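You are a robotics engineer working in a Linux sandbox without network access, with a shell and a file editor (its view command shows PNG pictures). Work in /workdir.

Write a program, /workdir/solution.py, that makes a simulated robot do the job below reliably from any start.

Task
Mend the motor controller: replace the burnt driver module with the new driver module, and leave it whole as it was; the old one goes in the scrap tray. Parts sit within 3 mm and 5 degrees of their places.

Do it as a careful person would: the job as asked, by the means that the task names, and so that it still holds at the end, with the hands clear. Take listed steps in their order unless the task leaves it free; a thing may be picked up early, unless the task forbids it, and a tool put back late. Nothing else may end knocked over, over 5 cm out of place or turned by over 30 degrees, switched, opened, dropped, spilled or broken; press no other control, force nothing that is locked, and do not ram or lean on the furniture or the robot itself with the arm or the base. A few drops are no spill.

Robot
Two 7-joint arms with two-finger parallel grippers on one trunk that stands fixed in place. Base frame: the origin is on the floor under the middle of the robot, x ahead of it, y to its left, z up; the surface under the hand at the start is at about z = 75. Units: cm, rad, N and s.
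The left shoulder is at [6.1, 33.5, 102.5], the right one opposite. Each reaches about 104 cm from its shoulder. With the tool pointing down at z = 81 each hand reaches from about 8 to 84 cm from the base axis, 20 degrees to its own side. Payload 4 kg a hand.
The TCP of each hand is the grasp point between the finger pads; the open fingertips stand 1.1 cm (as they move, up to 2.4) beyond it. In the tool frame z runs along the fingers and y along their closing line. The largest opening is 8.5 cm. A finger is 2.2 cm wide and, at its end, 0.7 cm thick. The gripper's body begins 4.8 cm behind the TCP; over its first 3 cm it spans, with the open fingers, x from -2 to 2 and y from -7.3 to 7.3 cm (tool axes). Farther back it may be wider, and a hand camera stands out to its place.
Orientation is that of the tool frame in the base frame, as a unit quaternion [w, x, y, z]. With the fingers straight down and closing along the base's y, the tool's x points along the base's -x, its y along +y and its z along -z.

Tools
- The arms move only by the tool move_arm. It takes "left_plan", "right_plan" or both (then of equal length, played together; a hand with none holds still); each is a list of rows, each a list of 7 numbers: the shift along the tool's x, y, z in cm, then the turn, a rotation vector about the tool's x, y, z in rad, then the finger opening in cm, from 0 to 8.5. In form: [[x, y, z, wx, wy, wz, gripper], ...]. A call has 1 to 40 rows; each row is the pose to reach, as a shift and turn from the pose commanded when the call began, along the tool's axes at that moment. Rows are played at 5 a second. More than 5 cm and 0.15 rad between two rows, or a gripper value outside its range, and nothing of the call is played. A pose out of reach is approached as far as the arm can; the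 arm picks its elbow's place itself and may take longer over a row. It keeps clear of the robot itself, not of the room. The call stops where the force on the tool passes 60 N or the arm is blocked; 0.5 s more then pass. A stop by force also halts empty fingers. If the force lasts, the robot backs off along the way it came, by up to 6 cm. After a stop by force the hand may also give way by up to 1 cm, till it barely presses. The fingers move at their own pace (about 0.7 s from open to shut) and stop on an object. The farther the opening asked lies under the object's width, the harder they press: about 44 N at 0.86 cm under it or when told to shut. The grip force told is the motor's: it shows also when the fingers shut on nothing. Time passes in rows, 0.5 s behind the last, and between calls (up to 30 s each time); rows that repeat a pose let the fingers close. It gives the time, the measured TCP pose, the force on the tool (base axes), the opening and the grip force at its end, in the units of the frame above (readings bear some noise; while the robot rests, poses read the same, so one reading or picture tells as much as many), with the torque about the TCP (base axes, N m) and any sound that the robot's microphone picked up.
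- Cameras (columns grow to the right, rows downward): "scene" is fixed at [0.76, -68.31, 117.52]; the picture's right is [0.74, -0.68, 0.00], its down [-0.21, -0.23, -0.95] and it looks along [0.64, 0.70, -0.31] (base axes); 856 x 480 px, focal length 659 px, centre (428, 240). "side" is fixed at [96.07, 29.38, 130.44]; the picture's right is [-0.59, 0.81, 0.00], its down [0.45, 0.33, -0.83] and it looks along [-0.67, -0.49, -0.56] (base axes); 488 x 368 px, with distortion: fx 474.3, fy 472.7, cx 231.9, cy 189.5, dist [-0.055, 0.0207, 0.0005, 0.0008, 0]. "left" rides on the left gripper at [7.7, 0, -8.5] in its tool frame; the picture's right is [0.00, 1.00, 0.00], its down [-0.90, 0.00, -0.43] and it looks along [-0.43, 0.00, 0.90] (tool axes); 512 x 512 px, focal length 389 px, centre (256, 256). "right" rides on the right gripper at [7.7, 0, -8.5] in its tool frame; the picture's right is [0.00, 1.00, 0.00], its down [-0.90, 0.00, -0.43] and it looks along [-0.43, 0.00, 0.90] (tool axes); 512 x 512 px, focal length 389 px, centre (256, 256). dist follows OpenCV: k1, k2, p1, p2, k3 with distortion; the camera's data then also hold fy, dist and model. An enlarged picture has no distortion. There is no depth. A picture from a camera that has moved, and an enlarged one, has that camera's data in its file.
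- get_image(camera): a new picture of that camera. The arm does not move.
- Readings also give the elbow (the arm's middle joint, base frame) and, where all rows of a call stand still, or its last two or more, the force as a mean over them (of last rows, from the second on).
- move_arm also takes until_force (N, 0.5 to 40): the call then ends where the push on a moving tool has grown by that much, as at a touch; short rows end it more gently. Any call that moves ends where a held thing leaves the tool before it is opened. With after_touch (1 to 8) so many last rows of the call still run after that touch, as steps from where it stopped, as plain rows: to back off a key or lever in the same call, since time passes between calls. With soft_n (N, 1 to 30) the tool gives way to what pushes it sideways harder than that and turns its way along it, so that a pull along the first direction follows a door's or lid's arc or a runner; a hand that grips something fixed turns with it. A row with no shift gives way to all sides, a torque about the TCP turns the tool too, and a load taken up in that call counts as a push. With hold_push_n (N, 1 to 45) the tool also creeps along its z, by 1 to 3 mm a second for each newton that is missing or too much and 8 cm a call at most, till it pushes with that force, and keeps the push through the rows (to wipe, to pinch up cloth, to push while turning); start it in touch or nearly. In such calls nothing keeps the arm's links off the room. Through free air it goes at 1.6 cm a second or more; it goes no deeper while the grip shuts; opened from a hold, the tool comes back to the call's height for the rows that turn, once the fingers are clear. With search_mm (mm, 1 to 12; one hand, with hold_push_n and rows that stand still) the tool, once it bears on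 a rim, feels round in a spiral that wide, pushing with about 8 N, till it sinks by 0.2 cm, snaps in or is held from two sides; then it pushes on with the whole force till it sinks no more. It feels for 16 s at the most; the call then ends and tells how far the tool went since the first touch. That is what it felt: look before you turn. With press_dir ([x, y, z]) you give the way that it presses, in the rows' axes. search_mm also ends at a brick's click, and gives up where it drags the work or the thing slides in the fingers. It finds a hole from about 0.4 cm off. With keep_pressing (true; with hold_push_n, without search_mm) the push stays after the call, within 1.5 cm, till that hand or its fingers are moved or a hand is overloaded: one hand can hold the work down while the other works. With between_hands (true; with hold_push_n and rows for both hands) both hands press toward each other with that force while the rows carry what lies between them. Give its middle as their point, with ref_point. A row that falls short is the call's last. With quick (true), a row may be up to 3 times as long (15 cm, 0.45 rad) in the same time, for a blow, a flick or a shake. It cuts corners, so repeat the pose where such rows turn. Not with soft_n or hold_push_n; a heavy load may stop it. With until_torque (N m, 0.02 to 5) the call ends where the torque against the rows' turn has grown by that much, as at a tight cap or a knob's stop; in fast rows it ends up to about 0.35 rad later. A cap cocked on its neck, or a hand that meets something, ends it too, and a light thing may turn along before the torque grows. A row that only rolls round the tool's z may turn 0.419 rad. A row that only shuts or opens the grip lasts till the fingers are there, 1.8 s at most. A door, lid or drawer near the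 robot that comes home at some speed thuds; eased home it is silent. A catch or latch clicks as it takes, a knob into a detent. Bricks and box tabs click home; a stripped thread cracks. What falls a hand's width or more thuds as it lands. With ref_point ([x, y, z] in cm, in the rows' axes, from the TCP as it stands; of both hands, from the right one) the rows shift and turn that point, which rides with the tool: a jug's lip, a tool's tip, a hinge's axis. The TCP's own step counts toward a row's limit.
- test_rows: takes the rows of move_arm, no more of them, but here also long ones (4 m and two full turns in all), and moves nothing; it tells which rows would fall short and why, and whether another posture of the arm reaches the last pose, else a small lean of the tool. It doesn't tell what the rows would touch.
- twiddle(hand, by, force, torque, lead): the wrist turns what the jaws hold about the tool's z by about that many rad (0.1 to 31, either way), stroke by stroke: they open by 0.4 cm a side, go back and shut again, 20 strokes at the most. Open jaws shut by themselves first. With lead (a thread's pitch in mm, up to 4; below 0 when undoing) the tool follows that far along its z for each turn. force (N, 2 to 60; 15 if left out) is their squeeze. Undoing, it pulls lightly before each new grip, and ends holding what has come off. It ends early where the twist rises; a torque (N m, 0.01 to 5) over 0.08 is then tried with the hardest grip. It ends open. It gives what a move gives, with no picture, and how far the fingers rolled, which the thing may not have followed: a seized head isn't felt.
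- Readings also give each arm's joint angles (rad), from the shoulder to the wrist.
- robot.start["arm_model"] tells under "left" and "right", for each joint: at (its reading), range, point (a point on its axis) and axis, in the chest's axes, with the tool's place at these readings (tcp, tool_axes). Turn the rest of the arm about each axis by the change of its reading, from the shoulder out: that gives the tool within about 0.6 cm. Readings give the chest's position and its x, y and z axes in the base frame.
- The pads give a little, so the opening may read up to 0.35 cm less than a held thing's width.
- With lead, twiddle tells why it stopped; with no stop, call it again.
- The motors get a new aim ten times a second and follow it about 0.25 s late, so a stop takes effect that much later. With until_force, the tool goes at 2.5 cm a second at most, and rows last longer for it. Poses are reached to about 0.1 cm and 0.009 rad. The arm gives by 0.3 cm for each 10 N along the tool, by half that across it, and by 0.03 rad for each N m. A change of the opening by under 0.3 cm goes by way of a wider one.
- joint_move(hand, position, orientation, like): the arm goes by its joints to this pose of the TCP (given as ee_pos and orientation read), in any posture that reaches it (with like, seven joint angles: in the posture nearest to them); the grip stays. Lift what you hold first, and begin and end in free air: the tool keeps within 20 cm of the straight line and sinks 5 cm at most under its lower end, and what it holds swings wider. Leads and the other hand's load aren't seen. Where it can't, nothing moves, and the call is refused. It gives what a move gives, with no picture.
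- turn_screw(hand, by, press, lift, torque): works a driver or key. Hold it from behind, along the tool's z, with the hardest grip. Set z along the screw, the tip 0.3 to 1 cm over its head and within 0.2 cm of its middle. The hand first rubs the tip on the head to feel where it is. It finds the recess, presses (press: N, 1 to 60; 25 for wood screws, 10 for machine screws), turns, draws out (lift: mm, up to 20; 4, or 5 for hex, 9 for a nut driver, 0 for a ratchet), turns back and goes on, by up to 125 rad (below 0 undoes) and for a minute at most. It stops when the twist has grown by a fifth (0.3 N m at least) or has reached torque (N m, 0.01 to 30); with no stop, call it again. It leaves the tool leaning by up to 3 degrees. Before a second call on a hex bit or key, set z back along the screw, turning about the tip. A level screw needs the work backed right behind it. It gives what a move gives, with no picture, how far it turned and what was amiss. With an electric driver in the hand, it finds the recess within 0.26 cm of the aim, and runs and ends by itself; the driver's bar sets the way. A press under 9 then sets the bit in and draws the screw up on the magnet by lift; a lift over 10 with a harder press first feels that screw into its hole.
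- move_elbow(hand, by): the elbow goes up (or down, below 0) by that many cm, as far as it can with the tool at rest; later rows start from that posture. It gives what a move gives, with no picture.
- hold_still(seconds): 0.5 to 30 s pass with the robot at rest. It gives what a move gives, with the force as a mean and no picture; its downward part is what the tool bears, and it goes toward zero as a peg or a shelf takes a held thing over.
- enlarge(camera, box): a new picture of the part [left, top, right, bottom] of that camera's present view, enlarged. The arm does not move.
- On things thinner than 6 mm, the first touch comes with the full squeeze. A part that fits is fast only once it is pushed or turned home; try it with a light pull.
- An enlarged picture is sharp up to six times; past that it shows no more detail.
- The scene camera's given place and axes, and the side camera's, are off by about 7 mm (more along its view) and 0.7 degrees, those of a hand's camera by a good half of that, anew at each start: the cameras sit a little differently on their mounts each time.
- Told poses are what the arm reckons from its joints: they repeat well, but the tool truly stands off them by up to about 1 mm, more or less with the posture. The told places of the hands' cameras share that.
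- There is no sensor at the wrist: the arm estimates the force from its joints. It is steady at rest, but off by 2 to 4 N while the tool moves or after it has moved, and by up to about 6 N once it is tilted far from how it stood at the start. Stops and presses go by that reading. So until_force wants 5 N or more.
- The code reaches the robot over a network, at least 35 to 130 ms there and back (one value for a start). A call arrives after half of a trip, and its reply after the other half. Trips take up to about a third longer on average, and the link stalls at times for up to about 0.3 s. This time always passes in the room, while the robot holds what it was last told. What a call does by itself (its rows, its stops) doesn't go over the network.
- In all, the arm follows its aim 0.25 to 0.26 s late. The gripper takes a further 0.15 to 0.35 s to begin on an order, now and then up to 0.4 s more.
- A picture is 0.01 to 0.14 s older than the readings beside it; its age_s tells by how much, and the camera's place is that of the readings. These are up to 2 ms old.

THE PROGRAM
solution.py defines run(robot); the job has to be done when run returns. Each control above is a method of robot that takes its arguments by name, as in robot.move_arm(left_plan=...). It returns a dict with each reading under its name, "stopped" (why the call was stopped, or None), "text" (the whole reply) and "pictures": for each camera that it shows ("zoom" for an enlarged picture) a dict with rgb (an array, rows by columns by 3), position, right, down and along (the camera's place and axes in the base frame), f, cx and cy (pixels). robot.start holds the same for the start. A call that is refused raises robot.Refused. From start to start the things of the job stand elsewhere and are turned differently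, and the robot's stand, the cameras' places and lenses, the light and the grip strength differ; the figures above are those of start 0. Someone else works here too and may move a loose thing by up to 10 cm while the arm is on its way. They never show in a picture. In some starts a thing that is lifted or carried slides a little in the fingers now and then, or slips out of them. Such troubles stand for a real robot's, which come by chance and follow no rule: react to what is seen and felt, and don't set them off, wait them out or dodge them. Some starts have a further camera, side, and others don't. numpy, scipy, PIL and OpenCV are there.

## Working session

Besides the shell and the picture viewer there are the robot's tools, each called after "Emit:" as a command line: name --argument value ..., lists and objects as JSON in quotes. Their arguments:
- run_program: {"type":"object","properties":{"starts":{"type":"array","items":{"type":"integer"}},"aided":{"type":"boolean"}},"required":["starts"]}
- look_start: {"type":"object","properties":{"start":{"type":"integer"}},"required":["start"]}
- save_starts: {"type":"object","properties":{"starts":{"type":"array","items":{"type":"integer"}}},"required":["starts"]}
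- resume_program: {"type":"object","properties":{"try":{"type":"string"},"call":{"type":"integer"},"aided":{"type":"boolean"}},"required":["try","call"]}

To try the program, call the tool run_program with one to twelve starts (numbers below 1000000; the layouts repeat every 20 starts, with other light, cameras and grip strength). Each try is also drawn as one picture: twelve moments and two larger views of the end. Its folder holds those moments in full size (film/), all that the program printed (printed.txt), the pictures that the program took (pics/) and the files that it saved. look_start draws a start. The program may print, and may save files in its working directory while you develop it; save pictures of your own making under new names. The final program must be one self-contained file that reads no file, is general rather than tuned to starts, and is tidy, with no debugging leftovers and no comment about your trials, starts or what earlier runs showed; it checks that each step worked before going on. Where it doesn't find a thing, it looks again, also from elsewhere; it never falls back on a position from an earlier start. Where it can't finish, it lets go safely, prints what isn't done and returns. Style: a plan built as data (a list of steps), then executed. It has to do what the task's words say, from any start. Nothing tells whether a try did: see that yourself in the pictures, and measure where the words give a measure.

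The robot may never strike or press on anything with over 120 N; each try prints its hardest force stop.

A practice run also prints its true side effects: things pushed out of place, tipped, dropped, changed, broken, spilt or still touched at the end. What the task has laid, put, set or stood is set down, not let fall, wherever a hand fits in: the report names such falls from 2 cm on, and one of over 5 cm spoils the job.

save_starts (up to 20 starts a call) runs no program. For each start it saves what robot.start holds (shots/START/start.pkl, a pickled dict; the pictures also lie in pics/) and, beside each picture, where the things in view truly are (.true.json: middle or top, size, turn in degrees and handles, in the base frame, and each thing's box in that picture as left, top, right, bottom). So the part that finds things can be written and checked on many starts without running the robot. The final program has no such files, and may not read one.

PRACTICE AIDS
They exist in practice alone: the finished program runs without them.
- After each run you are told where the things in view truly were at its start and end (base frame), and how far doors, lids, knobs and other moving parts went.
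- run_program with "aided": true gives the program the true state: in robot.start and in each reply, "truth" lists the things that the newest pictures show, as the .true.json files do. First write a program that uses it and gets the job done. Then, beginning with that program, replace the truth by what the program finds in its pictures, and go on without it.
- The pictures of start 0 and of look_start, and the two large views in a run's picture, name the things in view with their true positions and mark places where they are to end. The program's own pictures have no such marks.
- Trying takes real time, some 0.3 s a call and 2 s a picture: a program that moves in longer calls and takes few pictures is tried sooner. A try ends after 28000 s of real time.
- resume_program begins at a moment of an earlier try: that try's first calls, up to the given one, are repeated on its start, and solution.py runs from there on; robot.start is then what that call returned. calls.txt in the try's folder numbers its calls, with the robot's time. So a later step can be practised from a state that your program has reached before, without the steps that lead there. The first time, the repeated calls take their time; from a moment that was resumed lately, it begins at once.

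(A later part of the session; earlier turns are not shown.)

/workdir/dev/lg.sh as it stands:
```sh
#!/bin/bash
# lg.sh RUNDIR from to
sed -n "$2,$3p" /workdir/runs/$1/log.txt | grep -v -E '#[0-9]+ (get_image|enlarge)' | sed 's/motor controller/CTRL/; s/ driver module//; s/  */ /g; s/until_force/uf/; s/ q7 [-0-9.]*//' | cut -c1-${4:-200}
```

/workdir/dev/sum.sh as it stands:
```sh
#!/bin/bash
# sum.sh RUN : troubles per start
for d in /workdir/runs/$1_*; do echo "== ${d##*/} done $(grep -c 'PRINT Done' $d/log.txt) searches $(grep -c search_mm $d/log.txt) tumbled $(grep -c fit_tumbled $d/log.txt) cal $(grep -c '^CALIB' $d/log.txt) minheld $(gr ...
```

Emit:
run_program --starts '[7,14,0,1,10,13,15,16]' --aided true

```text
start 7: the program ran to its end; ended at 273 s after 160 calls; force stops 0; side effects: none; picture: runs/012_start7/film.png
truly, at the start (base frame, cm): heat sink middle [51.5, -11.5, 79.7], turned -90.0 degrees; new driver module middle [69.8, -15.2, 75.9], turned -8.0 degrees; clear guard middle [51.5, -11.5, 79.1], turned -90.0 degrees; burnt driver module middle [51.5, -11.5, 77.8], turned -90.0 degrees; scrap top [46.8, 3.5, 75.4], turned -83.0 degrees; module pad middle [52.0, -25.0, 75.3], turned -90.0 degrees; scrap tray middle [46.8, 3.5, 76.0], turned -83.0 degrees; magnifying glass middle [72.0, 10.0, 75.9], turned -160.0 degrees; controller board middle [72.0, -40.0, 75.8], turned -83.0 degrees; solder wire dispenser middle [63.5, -52.8, 75.8], turned 2.0 degrees; motor controller middle [51.5, -11.5, 77.5], turned -90.0 degrees; debug plug middle [66.0, 37.0, 76.2], turned -90.0 degrees; cross screwdriver middle [74.0, -21.5, 76.5], turned -175.0 degrees; black needle probe middle [65.9, 43.6, 78.3], turned -90.0 degrees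; sensor board middle [72.0, -53.0, 75.6], turned -96.0 degrees; knurled nut middle [72.0, 37.0, 75.7], turned -90.0 degrees
truly, at the end (base frame, cm): heat sink middle [51.4, -11.5, 79.7], turned -90.0 degrees; new driver module middle [51.4, -11.5, 77.8], turned -90.0 degrees; clear guard middle [51.4, -11.5, 79.1], turned -90.0 degrees; burnt driver module middle [46.9, 3.4, 76.3], turned -90.0 degrees; scrap top [46.8, 3.6, 75.4], turned -83.0 degrees; module pad middle [52.0, -25.0, 75.3], turned -90.0 degrees; black needle probe middle [65.9, 43.6, 78.3], turned -90.0 degrees; yellow needle probe middle [65.9, 47.2, 78.3], turned -90.0 degrees; red needle probe middle [65.9, 50.8, 78.3], turned -90.0 degrees; debug plug middle [66.0, 37.0, 76.2], turned -90.0 degrees; white needle probe middle [65.9, 54.4, 78.3], turned -90.0 degrees; green needle probe middle [70.1, 43.6, 78.3], turned -90.0 degrees; solder wire dispenser middle [63.5, -52.8, 75.8], turned 2.0 degrees; yellow needle probe middle [70.1, 47.2, 78.3], turned -90.0 degrees; probe holder middle [68.0, 49.0, 76.9], turned -90.0 degrees; red needle probe middle [70.1, 50.8, 78.3], turned -90.0 degrees
Trying again: the new driver module is no longer between the fingers.

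start 14: the program ran to its end; ended at 306 s after 192 calls; force stops 0; side effects: none; picture: runs/012_start14/film.png
truly, at the start (base frame, cm): heat sink middle [46.5, -11.5, 79.7], turned -90.0 degrees; new driver module middle [56.5, -35.0, 75.9], turned 15.0 degrees; clear guard middle [46.5, -11.5, 79.1], turned -90.0 degrees; burnt driver module middle [46.5, -11.5, 77.8], turned -90.0 degrees; scrap top [49.7, 5.8, 75.4], turned -87.0 degrees; module pad middle [47.0, -25.0, 75.3], turned -90.0 degrees; solder wire dispenser middle [58.5, -52.8, 75.8], turned 2.0 degrees; controller board middle [67.0, -40.0, 75.8], turned -83.0 degrees; scrap tray middle [49.7, 5.8, 76.0], turned -87.0 degrees; sensor board middle [67.0, -53.0, 75.6], turned -96.0 degrees; motor controller middle [46.5, -11.5, 77.5], turned -90.0 degrees; cross screwdriver middle [69.0, -21.5, 76.5], turned -175.0 degrees; fume extractor switch middle [80.3, -56.3, 88.3], turned to -12.0 degrees (shut -12.0, open 12.0); magnifying glass middle [67.0, 10.0, 75.9], turned -160.0 degrees; antistatic brush middle [77.2, -29.0, 75.6], turned -172.0 degrees; extractor rotor middle [82.8, -52.0, 81.5], turned to 0.0 degrees (shut 0.0, open 360.0)
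truly, at the end (base frame, cm): heat sink middle [46.5, -11.6, 79.7], turned -90.0 degrees; new driver module middle [46.4, -11.6, 77.8], turned -90.0 degrees; clear guard middle [46.4, -11.6, 83.0], turned -90.0 degrees; burnt driver module middle [49.8, 6.2, 76.3], turned -90.0 degrees; scrap top [49.7, 5.8, 75.4], turned -87.0 degrees; module pad middle [47.0, -25.0, 75.3], turned -90.0 degrees; black needle probe middle [60.9, 43.6, 78.3], turned -90.0 degrees; yellow needle probe middle [60.9, 47.2, 78.3], turned -90.0 degrees; red needle probe middle [60.9, 50.8, 78.3], turned -90.0 degrees; debug plug middle [61.0, 37.0, 76.2], turned -90.0 degrees; white needle probe middle [60.9, 54.4, 78.3], turned -90.0 degrees; green needle probe middle [65.1, 43.6, 78.3], turned -90.0 degrees; yellow needle probe middle [65.1, 47.2, 78.3], turned -90.0 degrees; solder wire dispenser middle [58.5, -52.8, 75.8], turned 2.0 degrees; probe holder middle [63.0, 49.0, 76.9], turned -90.0 degrees; red needle probe middle [65.1, 50.8, 78.3], turned -90.0 degrees
truly, parts that move: fume extractor switch turns from -12 (shut) to 12 (open) degrees: -12 at the start, -12 to -12 on the way, -12 at the end; extractor rotor turns from 0 (shut) to 360 (open) degrees: 0 at the start, 0 to 0 on the way, 0 at the end
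Trying again: the right hand was stopped on its way.
Trying again: the clear guard was stopped on its way down.
Trying again: the clear guard was stopped on its way down.
Trying again: the clear guard was stopped on its way down.
Trying again: the clear guard was stopped on its way down.
Trying again: the clear guard was stopped on its way down.
Trying again: the clear guard was stopped on its way down.
Trying again: the clear guard was stopped on its way down.
Trying again: the clear guard was stopped on its way down.
Trying again: the clear guard was stopped on its way down.
Trying again: the clear guard was stopped on its way down.
Giving up: it failed time after time.
Not done: the clear guard onto its seat.

start 0: the program ran to its end; ended at 302 s after 173 calls; force stops 0; side effects: none; picture: runs/012_start0/film.png
truly, at the start (base frame, cm): heat sink middle [51.5, -6.5, 79.7], turned -90.0 degrees; new driver module middle [59.9, -29.6, 75.9], turned -176.0 degrees; clear guard middle [51.5, -6.5, 79.1], turned -90.0 degrees; burnt driver module middle [51.5, -6.5, 77.8], turned -90.0 degrees; scrap top [47.1, 7.9, 75.4], turned -101.0 degrees; scrap tray middle [47.1, 7.9, 76.0], turned -101.0 degrees; magnifying glass middle [72.0, 15.0, 75.9], turned -160.0 degrees; motor controller middle [51.5, -6.5, 77.5], turned -90.0 degrees; module pad middle [52.0, -20.0, 75.3], turned -90.0 degrees; debug plug middle [66.0, 42.0, 76.2], turned -90.0 degrees; solder wire dispenser middle [63.5, -47.8, 75.8], turned 2.0 degrees; controller board middle [72.0, -35.0, 75.8], turned -83.0 degrees; knurled nut middle [72.0, 42.0, 75.7], turned -90.0 degrees; black needle probe middle [65.9, 48.6, 78.3], turned -90.0 degrees; green needle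 probe middle [70.1, 48.6, 78.3], turned -90.0 degrees
truly, at the end (base frame, cm): heat sink middle [51.0, -6.5, 79.7], turned -90.0 degrees; new driver module middle [51.0, -6.6, 77.8], turned -90.0 degrees; clear guard middle [51.0, -6.5, 79.1], turned -90.0 degrees; burnt driver module middle [47.2, 7.9, 76.3], turned -90.0 degrees; scrap top [47.1, 8.0, 75.4], turned -101.0 degrees; module pad middle [52.0, -20.0, 75.3], turned -90.0 degrees; black needle probe middle [65.9, 48.6, 78.3], turned -90.0 degrees; yellow needle probe middle [65.9, 52.2, 78.3], turned -90.0 degrees; debug plug middle [66.0, 42.0, 76.2], turned -90.0 degrees; solder wire dispenser middle [63.5, -47.8, 75.8], turned 2.0 degrees; red needle probe middle [65.9, 55.8, 78.3], turned -90.0 degrees; green needle probe middle [70.1, 48.6, 78.3], turned -90.0 degrees; white needle probe middle [65.9, 59.4, 78.3], turned -90.0 degrees; yellow needle probe middle [70.1, 52.2, 78.3], turned -90.0 degrees; probe holder middle [68.0, 54.0, 76.9], turned -90.0 degrees; red needle probe middle [70.1, 55.8, 78.3], turned -90.0 degrees
truly, parts that move: extractor rotor turns from 0 (shut) to 360 (open) degrees: 0 at the start, 0 to 0 on the way, 0 at the end
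Trying again: the new driver module didn't go home.

start 1: the program ran to its end; ended at 314 s after 178 calls; force stops 0; side effects: none; picture: runs/012_start1/film.png
truly, at the start (base frame, cm): heat sink middle [51.5, -1.5, 79.7], turned -90.0 degrees; new driver module middle [59.4, -13.6, 75.9], turned -51.0 degrees; clear guard middle [51.5, -1.5, 79.1], turned -90.0 degrees; burnt driver module middle [51.5, -1.5, 77.8], turned -90.0 degrees; scrap top [49.4, 17.7, 75.4], turned -82.0 degrees; module pad middle [52.0, -15.0, 75.3], turned -90.0 degrees; motor controller middle [51.5, -1.5, 77.5], turned -90.0 degrees; scrap tray middle [49.4, 17.7, 76.0], turned -82.0 degrees; controller board middle [72.0, -30.0, 75.8], turned -83.0 degrees; cross screwdriver middle [74.0, -11.5, 76.5], turned -175.0 degrees; magnifying glass middle [72.0, 20.0, 75.9], turned -160.0 degrees; solder wire dispenser middle [63.5, -42.8, 75.8], turned 2.0 degrees; antistatic brush middle [82.2, -19.0, 75.6], turned -172.0 degrees; sensor board middle [72.0, -43.0, 75.6], turned -96.0 degrees; debug plug middle [66.0, 47.0, 76.2], turned -90.0 degrees; black needle probe middle [65.9, 53.6, 78.3], turned -90.0 degrees
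truly, at the end (base frame, cm): heat sink middle [51.5, -1.4, 79.7], turned -90.0 degrees; new driver module middle [51.5, -1.5, 77.8], turned -90.0 degrees; clear guard middle [51.5, -1.5, 79.1], turned -90.0 degrees; burnt driver module middle [49.5, 17.3, 76.3], turned -90.0 degrees; scrap top [49.4, 17.7, 75.4], turned -82.0 degrees; scrap tray middle [49.4, 17.7, 76.0], turned -82.0 degrees; solder wire dispenser middle [63.5, -42.8, 75.8], turned 2.0 degrees; black needle probe middle [65.9, 53.6, 78.3], turned -90.0 degrees; debug plug middle [66.0, 47.0, 76.2], turned -90.0 degrees; module pad middle [52.0, -15.0, 75.3], turned -90.0 degrees; yellow needle probe middle [65.9, 57.2, 78.3], turned -90.0 degrees; red needle probe middle [65.9, 60.8, 78.3], turned -90.0 degrees; green needle probe middle [70.1, 53.6, 78.3], turned -90.0 degrees; yellow needle probe middle [70.1, 57.2, 78.3], turned -90.0 degrees
truly, parts that move: extractor rotor turns from 0 (shut) to 360 (open) degrees: 0 at the start, 0 to 0 on the way, 0 at the end
Trying again: the new driver module is no longer between the fingers.

start 10: the program ran to its end; ended at 280 s after 158 calls; force stops 0; side effects: none; picture: runs/012_start10/film.png
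truly, at the start (base frame, cm): heat sink middle [46.5, -1.5, 79.7], turned -90.0 degrees; new driver module middle [49.5, -22.9, 75.9], turned -76.0 degrees; clear guard middle [46.5, -1.5, 79.1], turned -90.0 degrees; burnt driver module middle [46.5, -1.5, 77.8], turned -90.0 degrees; scrap top [45.3, 14.3, 75.4], turned -59.0 degrees; scrap tray middle [45.3, 14.3, 76.0], turned -59.0 degrees; module pad middle [47.0, -15.0, 75.3], turned -90.0 degrees; magnifying glass middle [67.0, 20.0, 75.9], turned -160.0 degrees; motor controller middle [46.5, -1.5, 77.5], turned -90.0 degrees; debug plug middle [61.0, 47.0, 76.2], turned -90.0 degrees; knurled nut middle [67.0, 47.0, 75.7], turned -90.0 degrees; cross screwdriver middle [69.0, -11.5, 76.5], turned -175.0 degrees; controller board middle [67.0, -30.0, 75.8], turned -83.0 degrees; knurled nut middle [73.0, 47.0, 75.7], turned -90.0 degrees; solder wire dispenser middle [58.5, -42.8, 75.8], turned 2.0 degrees
truly, at the end (base frame, cm): heat sink middle [46.2, -1.9, 79.7], turned -90.0 degrees; new driver module middle [46.2, -1.9, 77.8], turned -90.0 degrees; clear guard middle [46.2, -2.0, 79.1], turned -89.0 degrees; burnt driver module middle [45.4, 14.3, 76.3], turned -90.0 degrees; scrap top [45.3, 14.3, 75.4], turned -59.0 degrees; solder wire dispenser middle [58.5, -42.8, 75.8], turned 2.0 degrees; debug plug middle [61.0, 47.0, 76.2], turned -90.0 degrees; scrap tray middle [45.3, 14.3, 76.0], turned -59.0 degrees; module pad middle [47.0, -15.0, 75.3], turned -90.0 degrees; knurled nut middle [67.0, 47.0, 75.7], turned -90.0 degrees; sensor board middle [67.0, -43.0, 75.6], turned -96.0 degrees; probe holder middle [63.0, 59.0, 76.9], turned -90.0 degrees; controller board middle [67.0, -30.0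, 75.8], turned -83.0 degrees; magnifying glass middle [67.0, 20.0, 75.9], turned -160.0 degrees
Trying again: the fingers met something on their way to the clear guard.

start 13: the program ran to its end; ended at 260 s after 163 calls; force stops 0; side effects: none; picture: runs/012_start13/film.png
truly, at the start (base frame, cm): heat sink middle [46.5, 8.5, 79.7], turned -90.0 degrees; new driver module middle [32.9, 0.2, 75.9], turned -108.0 degrees; clear guard middle [46.5, 8.5, 79.1], turned -90.0 degrees; burnt driver module middle [46.5, 8.5, 77.8], turned -90.0 degrees; scrap top [44.5, 26.7, 75.4], turned -91.0 degrees; scrap tray middle [44.5, 26.7, 76.0], turned -91.0 degrees; module pad middle [47.0, -5.0, 75.3], turned -90.0 degrees; magnifying glass middle [67.0, 30.0, 75.9], turned -160.0 degrees; motor controller middle [46.5, 8.5, 77.5], turned -90.0 degrees; cross screwdriver middle [69.0, -1.5, 76.5], turned -175.0 degrees; knurled nut middle [67.0, 57.0, 75.7], turned -90.0 degrees
truly, at the end (base frame, cm): heat sink middle [46.4, 8.5, 79.7], turned -90.0 degrees; new driver module middle [46.5, 8.5, 77.8], turned -90.0 degrees; clear guard middle [46.5, 8.5, 79.1], turned -90.0 degrees; burnt driver module middle [44.5, 26.3, 76.3], turned -90.0 degrees; scrap top [44.5, 26.7, 75.4], turned -91.0 degrees; scrap tray middle [44.5, 26.7, 76.0], turned -91.0 degrees; solder wire dispenser middle [58.5, -32.8, 75.8], turned 2.0 degrees; magnifying glass middle [67.0, 30.0, 75.9], turned -160.0 degrees; sensor board middle [67.0, -33.0, 75.6], turned -96.0 degrees; motor controller middle [46.5, 8.5, 77.5], turned -90.0 degrees
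truly, parts that move: extractor rotor turns from 0 (shut) to 360 (open) degrees: 0 at the start, 0 to 0 on the way, 0 at the end; fume extractor switch turns from -12 (shut) to 12 (open) degrees: -12 at the start, -12 to -12 on the way, -12 at the end

start 15: the program ran to its end; ended at 234 s after 148 calls; force stops 0; side effects: none; picture: runs/012_start15/film.png
truly, at the start (base frame, cm): heat sink middle [61.5, -6.5, 79.7], turned -90.0 degrees; new driver module middle [70.6, -9.5, 75.9], turned -164.0 degrees; clear guard middle [61.5, -6.5, 79.1], turned -90.0 degrees; burnt driver module middle [61.5, -6.5, 77.8], turned -90.0 degrees; scrap top [57.0, 8.2, 75.4], turned -75.0 degrees; module pad middle [62.0, -20.0, 75.3], turned -90.0 degrees; motor controller middle [61.5, -6.5, 77.5], turned -90.0 degrees; scrap tray middle [57.0, 8.2, 76.0], turned -75.0 degrees; solder wire dispenser middle [73.6, -47.7, 75.8], turned 2.0 degrees; controller board middle [82.0, -35.0, 75.8], turned -83.0 degrees; cross screwdriver middle [84.0, -16.5, 76.5], turned -175.0 degrees; sensor board middle [82.0, -48.0, 75.6], turned -96.0 degrees
truly, at the end (base frame, cm): heat sink middle [61.4, -6.6, 79.7], turned -90.0 degrees; new driver module middle [61.4, -6.6, 77.8], turned -90.0 degrees; clear guard middle [61.4, -6.6, 79.1], turned -90.0 degrees; burnt driver module middle [57.0, 8.1, 76.3], turned -90.0 degrees; scrap top [57.0, 8.2, 75.4], turned -75.0 degrees; module pad middle [62.0, -20.0, 75.3], turned -90.0 degrees
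truly, parts that move: extractor rotor turns from 0 (shut) to 360 (open) degrees: 0 at the start, 0 to 0 on the way, 0 at the end

start 16: the program ran to its end; ended at 469 s after 240 calls; force stops 0; side effects: none; picture: runs/012_start16/film.png
truly, at the start (base frame, cm): heat sink middle [56.5, -11.5, 79.7], turned -90.0 degrees; new driver module middle [64.3, -24.7, 75.9], turned 103.0 degrees; clear guard middle [56.5, -11.5, 79.1], turned -90.0 degrees; burnt driver module middle [56.5, -11.5, 77.8], turned -90.0 degrees; scrap top [53.9, 4.8, 75.4], turned -111.0 degrees; module pad middle [57.0, -25.0, 75.3], turned -90.0 degrees; scrap tray middle [53.9, 4.8, 76.0], turned -111.0 degrees; motor controller middle [56.5, -11.5, 77.5], turned -90.0 degrees; magnifying glass middle [77.0, 10.0, 75.9], turned -160.0 degrees; debug plug middle [71.0, 37.0, 76.2], turned -90.0 degrees; black needle probe middle [70.9, 43.6, 78.3], turned -90.0 degrees; cross screwdriver middle [79.0, -21.5, 76.5], turned -175.0 degrees; controller board middle [77.0, -40.0, 75.8], turned -83.0 degrees; knurled nut middle [77.0, 37.0, 75.7], turned -90.0 degrees; green needle probe middle [75.1, 43.6, 78.3], turned -90.0 degrees; yellow needle probe middle [70.9, 47.2, 78.3], turned -90.0 degrees
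truly, at the end (base frame, cm): heat sink middle [56.5, -11.6, 79.7], turned -90.0 degrees; new driver module middle [56.4, -11.5, 77.8], turned -90.0 degrees; clear guard middle [56.4, -11.6, 79.1], turned -90.0 degrees; burnt driver module middle [54.2, 5.0, 76.3], turned -90.0 degrees; scrap top [54.0, 4.8, 75.4], turned -111.0 degrees; module pad middle [57.0, -25.0, 75.3], turned -90.0 degrees; black needle probe middle [70.9, 43.6, 78.3], turned -90.0 degrees; yellow needle probe middle [70.9, 47.2, 78.3], turned -90.0 degrees; red needle probe middle [70.9, 50.8, 78.3], turned -90.0 degrees; debug plug middle [71.0, 37.0, 76.2], turned -90.0 degrees; white needle probe middle [70.9, 54.4, 78.3], turned -90.0 degrees; motor controller middle [56.4, -11.6, 77.5], turned -90.0 degrees
truly, parts that move: extractor rotor turns from 0 (shut) to 360 (open) degrees: 0 at the start, 0 to 0 on the way, 0 at the end; fume extractor switch turns from -12 (shut) to 12 (open) degrees: -12 at the start, -12 to -12 on the way, -12 at the end
Trying again: the new driver module has slipped from the fingers.
Trying again: the fingers met something on their way to the new driver module.
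Trying again: the fingers met something on their way to the new driver module.
Trying again: the fingers met something on their way to the new driver module.
Trying again: the new driver module has slipped from the fingers.
```

```bash
cd /workdir && dev/sum.sh 012 3; grep -n -E "PRINT|^[A-Z_]+" runs/012_start14/log.txt | head -60
```

```text
== 012_start0 done 6 searches 2 tumbled 3 cal 1 minheld 0.60
196:PRINT Trying again: the new driver module didn't go home.
== 012_start1 done 6 searches 1 tumbled 2 cal 2 minheld 0.58
201:PRINT Trying again: the new driver module is no longer between the fingers.
== 012_start10 done 6 searches 3 tumbled 1 cal 1 minheld 0.60
273:PRINT Trying again: the fingers met something on their way to the clear guard.
== 012_start13 done 6 searches 1 tumbled 0 cal 2 minheld 0.43
== 012_start14 done 5 searches 1 tumbled 1 cal 1 minheld 0.64
51:PRINT Trying again: the right hand was stopped on its way.
275:PRINT Trying again: the clear guard was stopped on its way down.
287:PRINT Trying again: the clear guard was stopped on its way down.
== 012_start15 done 6 searches 1 tumbled 0 cal 1 minheld 0.66
== 012_start16 done 6 searches 1 tumbled 10 cal 1 minheld 0.63
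176:PRINT Trying again: the new driver module has slipped from the fingers.
197:PRINT Trying again: the fingers met something on their way to the new driver module.
217:PRINT Trying again: the fingers met something on their way to the new driver module.
== 012_start7 done 6 searches 2 tumbled 1 cal 1 minheld 0.42
155:PRINT Trying again: the new driver module is no longer between the fingers.
2:CALIBRATE
29:ADVANCE clear guard aside on the bench
34:CHOOSE_GRASP clear guard aside on the bench
46:PUT_ON_BENCH
51:PRINT Trying again: the right hand was stopped on its way.
52:RECOVER
57:ADVANCE clear guard aside on the bench
69:PRINT Done: the clear guard aside on the bench.
70:ADVANCE heat sink aside on the bench
75:CHOOSE_GRASP heat sink aside on the bench
86:PUT_ON_BENCH
102:ADVANCE heat sink aside on the bench
108:PRINT Done: the heat sink aside on the bench.
109:ADVANCE burnt driver module into the scrap tray
114:CHOOSE_GRASP burnt driver module into the scrap tray
125:PUT_IN_TRAY
147:ADVANCE burnt driver module into the scrap tray
153:PRINT Done: the burnt driver module into the scrap tray.
154:ADVANCE new driver module onto its seat
160:CHOOSE_GRASP new driver module onto its seat
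171:PUT_ON_SEAT
199:ADVANCE new driver module onto its seat
205:PRINT Done: the new driver module onto its seat.
206:ADVANCE heat sink onto its seat
212:CHOOSE_GRASP heat sink onto its seat
223:PUT_ON_SEAT
242:ADVANCE heat sink onto its seat
246:PRINT Done: the heat sink onto its seat.
247:ADVANCE clear guard onto its seat
252:CHOOSE_GRASP clear guard onto its seat
265:PUT_ON_SEAT
275:PRINT Trying again: the clear guard was stopped on its way down.
276:RECOVER
280:ADVANCE clear guard onto its seat
281:PUT_ON_SEAT
287:PRINT Trying again: the clear guard was stopped on its way down.
288:RECOVER
292:ADVANCE clear guard onto its seat
293:PUT_ON_SEAT
299:PRINT Trying again: the clear guard was stopped on its way down.
300:RECOVER
304:ADVANCE clear guard onto its seat
305:PUT_ON_SEAT
311:PRINT Trying again: the clear guard was stopped on its way down.
312:RECOVER
316:ADVANCE clear guard onto its seat
317:PUT_ON_SEAT
323:PRINT Trying again: the clear guard was stopped on its way down.
324:RECOVER
328:ADVANCE clear guard onto its seat
329:PUT_ON_SEAT
335:PRINT Trying again: the clear guard was stopped on its way down.
336:RECOVER
340:ADVANCE clear guard onto its seat
341:PUT_ON_SEAT
347:PRINT Trying again: the clear guard was stopped on its way down.
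348:RECOVER
352:ADVANCE clear guard onto its seat
353:PUT_ON_SEAT
359:PRINT Trying again: the clear guard was stopped on its way down.
```

```bash
cd /workdir && dev/lg.sh 012_start14 34 70 260; echo ...; dev/lg.sh 012_start14 247 290 260
```

```text
CHOOSE_GRASP clear guard aside on the bench
 grasp right 5.6 True [-0.00 0.00 3.68 y180.0 t180.0]
 #20 r 17 [ 0.09 0.03 6.36 0. -0. 0. 7.2 ] {'uf': 7.0} -> [46.53, -11.52, 80.51] F [-2.0, -1.2, 4.1] gap 7.2 t 41.6 
 fit_flat CTRL ['v021'] score 0.89 [46.53 -11.60 75.00 y-90.4 t0.1] moved 0.03 0.002 err [ 0.03 -0.1 0. ] y-0.4 (t0)
 #22 r 2 [-0.05 -0. -0.05 -0. 0. 0. 7.2 ] -> [46.45, -11.59, 80.66] F [-2.8, -1.2, 3.1] gap 7.25 t 43.1 
 #23 r 2 [-0.01 0.08 0.08 -0. 0. 0. 7.2 ] -> [46.58, -11.63, 80.52] F [-2.6, -1.4, 2.7] gap 7.25 t 44.1 
 #24 r 2 [ 0.03 -0.05 -0.06 -0. 0. -0. 7.2 ] -> [46.47, -11.55, 80.63] F [-1.2, -1.1, 1.1] gap 7.25 t 45.1 
 #25 r 3 [0. 0. 0. 0. 0. 0. 4.6] -> [46.52, -11.55, 80.66] F [0.0, -2.2, 1.8] gap 5.6 t 46.7 
 #26 r 6 [-0.01 0.01 -1. 0. 0. -0. 4.6 ] {'uf': 30} -> [46.51, -11.52, 81.6] F [-1.7, -1.7, -0.8] gap 5.6 t 48.4 
 >> heard: pop
 * clear guard [46.5, -11.5, 80.1] -90.0 0
PUT_ON_BENCH
 #27 r 3 [-0.02 0.02 -3.82 0. 0. -0. 4.6 ] -> [46.47, -11.57, 85.42] F [-0.6, 0.3, 1.1] gap 5.6 t 49.7 
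 * clear guard [46.5, -11.5, 83.9] -90.0 0
 #28 r 9 [ 0.14 14.56 0.04 0. 0.01 -0. 4.6 ] -> [59.83, -11.55, 85.55] F [-0.9, -0.5, 1.0] gap 4.65 t 52.0 stopped in row 9 (right hand): the held thing left the tool; the commanded pose is now the measured one
 * clear guard [65.9, -14.4, 77.2] -112.0 180
PRINT Trying again: the right hand was stopped on its way.
RECOVER
 #29 r 3 [0. 0. 0. 0. 0. 0. 4.6] -> [59.8, -11.51, 85.54] F [-0.5, 0.0, 1.5] gap 4.65 t 53.1 
 #30 r 3 [0. 0. 0. 0. 0. 0. 7.2] -> [59.8, -11.51, 85.54] F [-0.2, -0.9, 1.2] gap 7.25 t 54.9 
 #31 r 2 [ 0. 0.01 -1.46 -0. 0. 0. 7.2 ] -> [59.77, -11.46, 86.96] F [0.9, -0.7, 3.2] gap 7.2 t 55.9 
 #32 r 3 [0. 0. 0. 0. 0. 0. 8.5] -> [59.77, -11.46, 86.96] F [0.6, -1.0, 3.3] gap 8.53 t 57.5 
ADVANCE clear guard aside on the bench
 fit_flat clear guard ['v033', 'v034'] score 0.26 [59.78 -11.92 75.00 y-103.5 t0.0] moved 0.41 0.224 err [-6.12 2.48 0.05] y8.5 (t180)
 fit_tumbled clear guard ['v033', 'v034'] score 0.36 [59.36 -10.14 79.75 y75.3 t37.8] moved 4.97 2.816 err [-7.54 3.31 4.33] y7.3 (t180)
 #35 r 10 [ -0.53 1.76 -20.99 0.09 0.17 -0.97 8.5 ] -> [61.48, -12.12, 108.02] F [-2.6, 0.5, 1.5] gap 8.53 t 71.4 
 cand clear guard v036 [('[65.89 -14.63 75.00 y67.7 t0.1]', 1.22), ('[85.35 -12.24 74.99 y-9.9 t0.0]', 0.62), ('[63.57 -14.98 75.00 y87.5 t0.0]', 0.61)]
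 #37 r 10 [-8.84 0.41 19.72 -0.09 -0.17 0.96 8.5 ] -> [65.83, -14.66, 86.91] F [-1.5, -1.8, 2.8] gap 8.53 t 75.8 
 fit_flat clear guard ['v038', 'v039'] score 0.63 [65.97 -14.47 75.06 y67.6 t0.3] moved 0.19 0.006 err [ 0.07 -0.08 0.11] y-0.4 (t180)
PRINT Done: the clear guard aside on the bench.
ADVANCE heat sink aside on the bench
...
ADVANCE clear guard onto its seat
 #132 r 7 [-2.61 19.55 0.02 0. -0. -0.01 8.5 ] -> [65.95, -14.42, 86.9] F [-0.5, 0.4, 1.2] gap 8.53 t 224.5 
 fit_flat clear guard ['v133', 'v134'] score 0.72 [65.95 -14.46 75.13 y-112.3 t0.5] moved 0.07 0.008 err [ 0.04 -0.07 0.18] y-0.3 (t180)
CHOOSE_GRASP clear guard onto its seat
 grasp right 5.6 True [0.00 0.00 3.68 y-0.0 t180.0]
 #135 r 15 [-0.01 -0.01 -0.04 0. 0. 1.89 7.2 ] -> [65.95, -14.42, 86.95] F [-1.0, -0.1, 1.0] gap 7.2 t 228.6 
 #136 r 14 [-0.01 0.01 -0.04 0. 0. 1.64 7.2 ] -> [65.93, -14.37, 86.97] F [-1.1, -0.1, 2.2] gap 7.25 t 231.9 
 #137 r 22 [ 0.11 -0.1 8.16 0. 0. 0.01 7.2 ] {'uf': 7.0} -> [65.89, -14.55, 78.83] F [0.2, -1.8, 2.0] gap 7.2 t 236.9 
 fit_flat clear guard ['v138'] score 0.70 [65.89 -14.47 75.12 y-112.5 t0.2] moved 0.06 0.005 err [-0.01 -0.07 0.17] y-0.5 (t180)
 #139 r 2 [-0.07 -0.01 0.05 -0. 0. 0. 7.2 ] -> [65.99, -14.49, 78.81] F [-0.2, -1.6, 3.2] gap 7.2 t 238.1 
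 #140 r 2 [ 0.02 0.1 0.01 -0. -0.01 0. 7.2 ] -> [65.88, -14.44, 78.81] F [-0.6, -1.2, 2.0] gap 7.25 t 239.1 
 #141 r 2 [ 0.03 -0.02 0.01 -0. 0. -0.01 7.2 ] -> [65.93, -14.38, 78.74] F [-1.6, -0.7, 2.5] gap 7.2 t 240.1 
 #142 r 3 [0. 0. 0. 0. 0. 0. 4.6] -> [65.87, -14.47, 78.75] F [-1.8, 0.9, 2.5] gap 5.6 t 241.7 
 #143 r 6 [ 0. 0. -1. -0. -0. 0. 4.6] {'uf': 30} -> [65.93, -14.48, 79.77] F [-1.6, -0.9, 0.9] gap 5.6 t 243.4 
 * clear guard [65.9, -14.3, 78.3] -112.0 180
PUT_ON_SEAT
 #144 r 4 [ 0.01 0.01 -5.62 -0. -0. 0. 4.6 ] -> [65.9, -14.42, 85.43] F [1.4, -2.2, 1.3] gap 5.6 t 244.8 
 * clear guard [65.9, -14.3, 83.9] -112.0 180
 #145 r 11 [ 4.85 19.04 0.07 0. -0. -0.38 4.6 ] -> [46.43, -11.7, 85.39] F [0.5, -1.8, 1.4] gap 5.6 t 247.6 
 * clear guard [46.4, -11.6, 83.9] -90.0 180
 fit_held clear guard v146 score 0.64 [46.35 -11.68 81.71 y-90.9 t0.3] moved 0.06 0.007 err [-0.04 -0.08 0.06] y-0.9 (t180)
 fit_flat CTRL ['v146'] score 0.95 [46.41 -11.66 74.98 y-90.4 t0.2] moved 0.05 0.003 err [ 0.01 -0.06 -0.02] y-0.4 (t0)
 #147 r 9 [-0.02 -0.07 3.04 0.01 -0. -0.01 4.6 ] {'uf': 7.0} -> [46.45, -11.69, 84.52] F [-0.8, -1.8, 3.2] gap 5.6 t 249.8 stopped in row 4 (right hand): the force on the tool changed by as much as was asked; the commanded pose now lies on the row's lin
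 * clear guard [46.4, -11.6, 83.0] -90.0 180
PRINT Trying again: the clear guard was stopped on its way down.
RECOVER
 #148 r 3 [0. 0. 0. 0. 0. 0. 4.6] -> [46.45, -11.68, 84.52] F [-0.5, -1.9, 3.1] gap 5.6 t 251.0 
 #149 r 2 [ 0. 0. -0.87 0. -0. 0. 4.6 ] -> [46.5, -11.75, 85.4] F [-1.5, -0.4, -0.1] gap 5.6 t 251.9 
 * clear guard [46.5, -11.6, 83.9] -90.0 180
ADVANCE clear guard onto its seat
PUT_ON_SEAT
 fit_held clear guard v150 score 0.75 [46.41 -11.71 81.71 y-90.8 t0.2] moved 0.00 0.002 err [-0.09 -0.11 0.06] y-0.8 (t180)
 fit_flat CTRL ['v150'] score 0.95 [46.39 -11.65 74.97 y-90.4 t0.2] moved 0.03 0.003 err [-0.02 -0.04 -0.03] y-0.4 (t0)
 #151 r 9 [-0.06 0.01 3.04 0. -0. -0.01 4.6 ] {'uf': 7.0} -> [46.47, -11.71, 84.54] F [-1.5, -1.5, 4.6] gap 5.6 t 253.9 stopped in row 4 (right hand): the force on the tool changed by as much as was asked; the commanded pose now lies on the row's lin
 * clear guard [46.4, -11.6, 83.0] -90.0 180
PRINT Trying again: the clear guard was stopped on its way down.
RECOVER
 #152 r 3 [0. 0. 0. 0. 0. 0. 4.6] -> [46.46, -11.71, 84.54] F [-1.8, -1.6, 4.4] gap 5.6 t 255.0 
 #153 r 2 [ 0. -0. -0.87 -0. 0. 0. 4.6 ] -> [46.48, -11.68, 85.39] F [-2.1, -1.1, 1.5] gap 5.6 t 256.0 
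```

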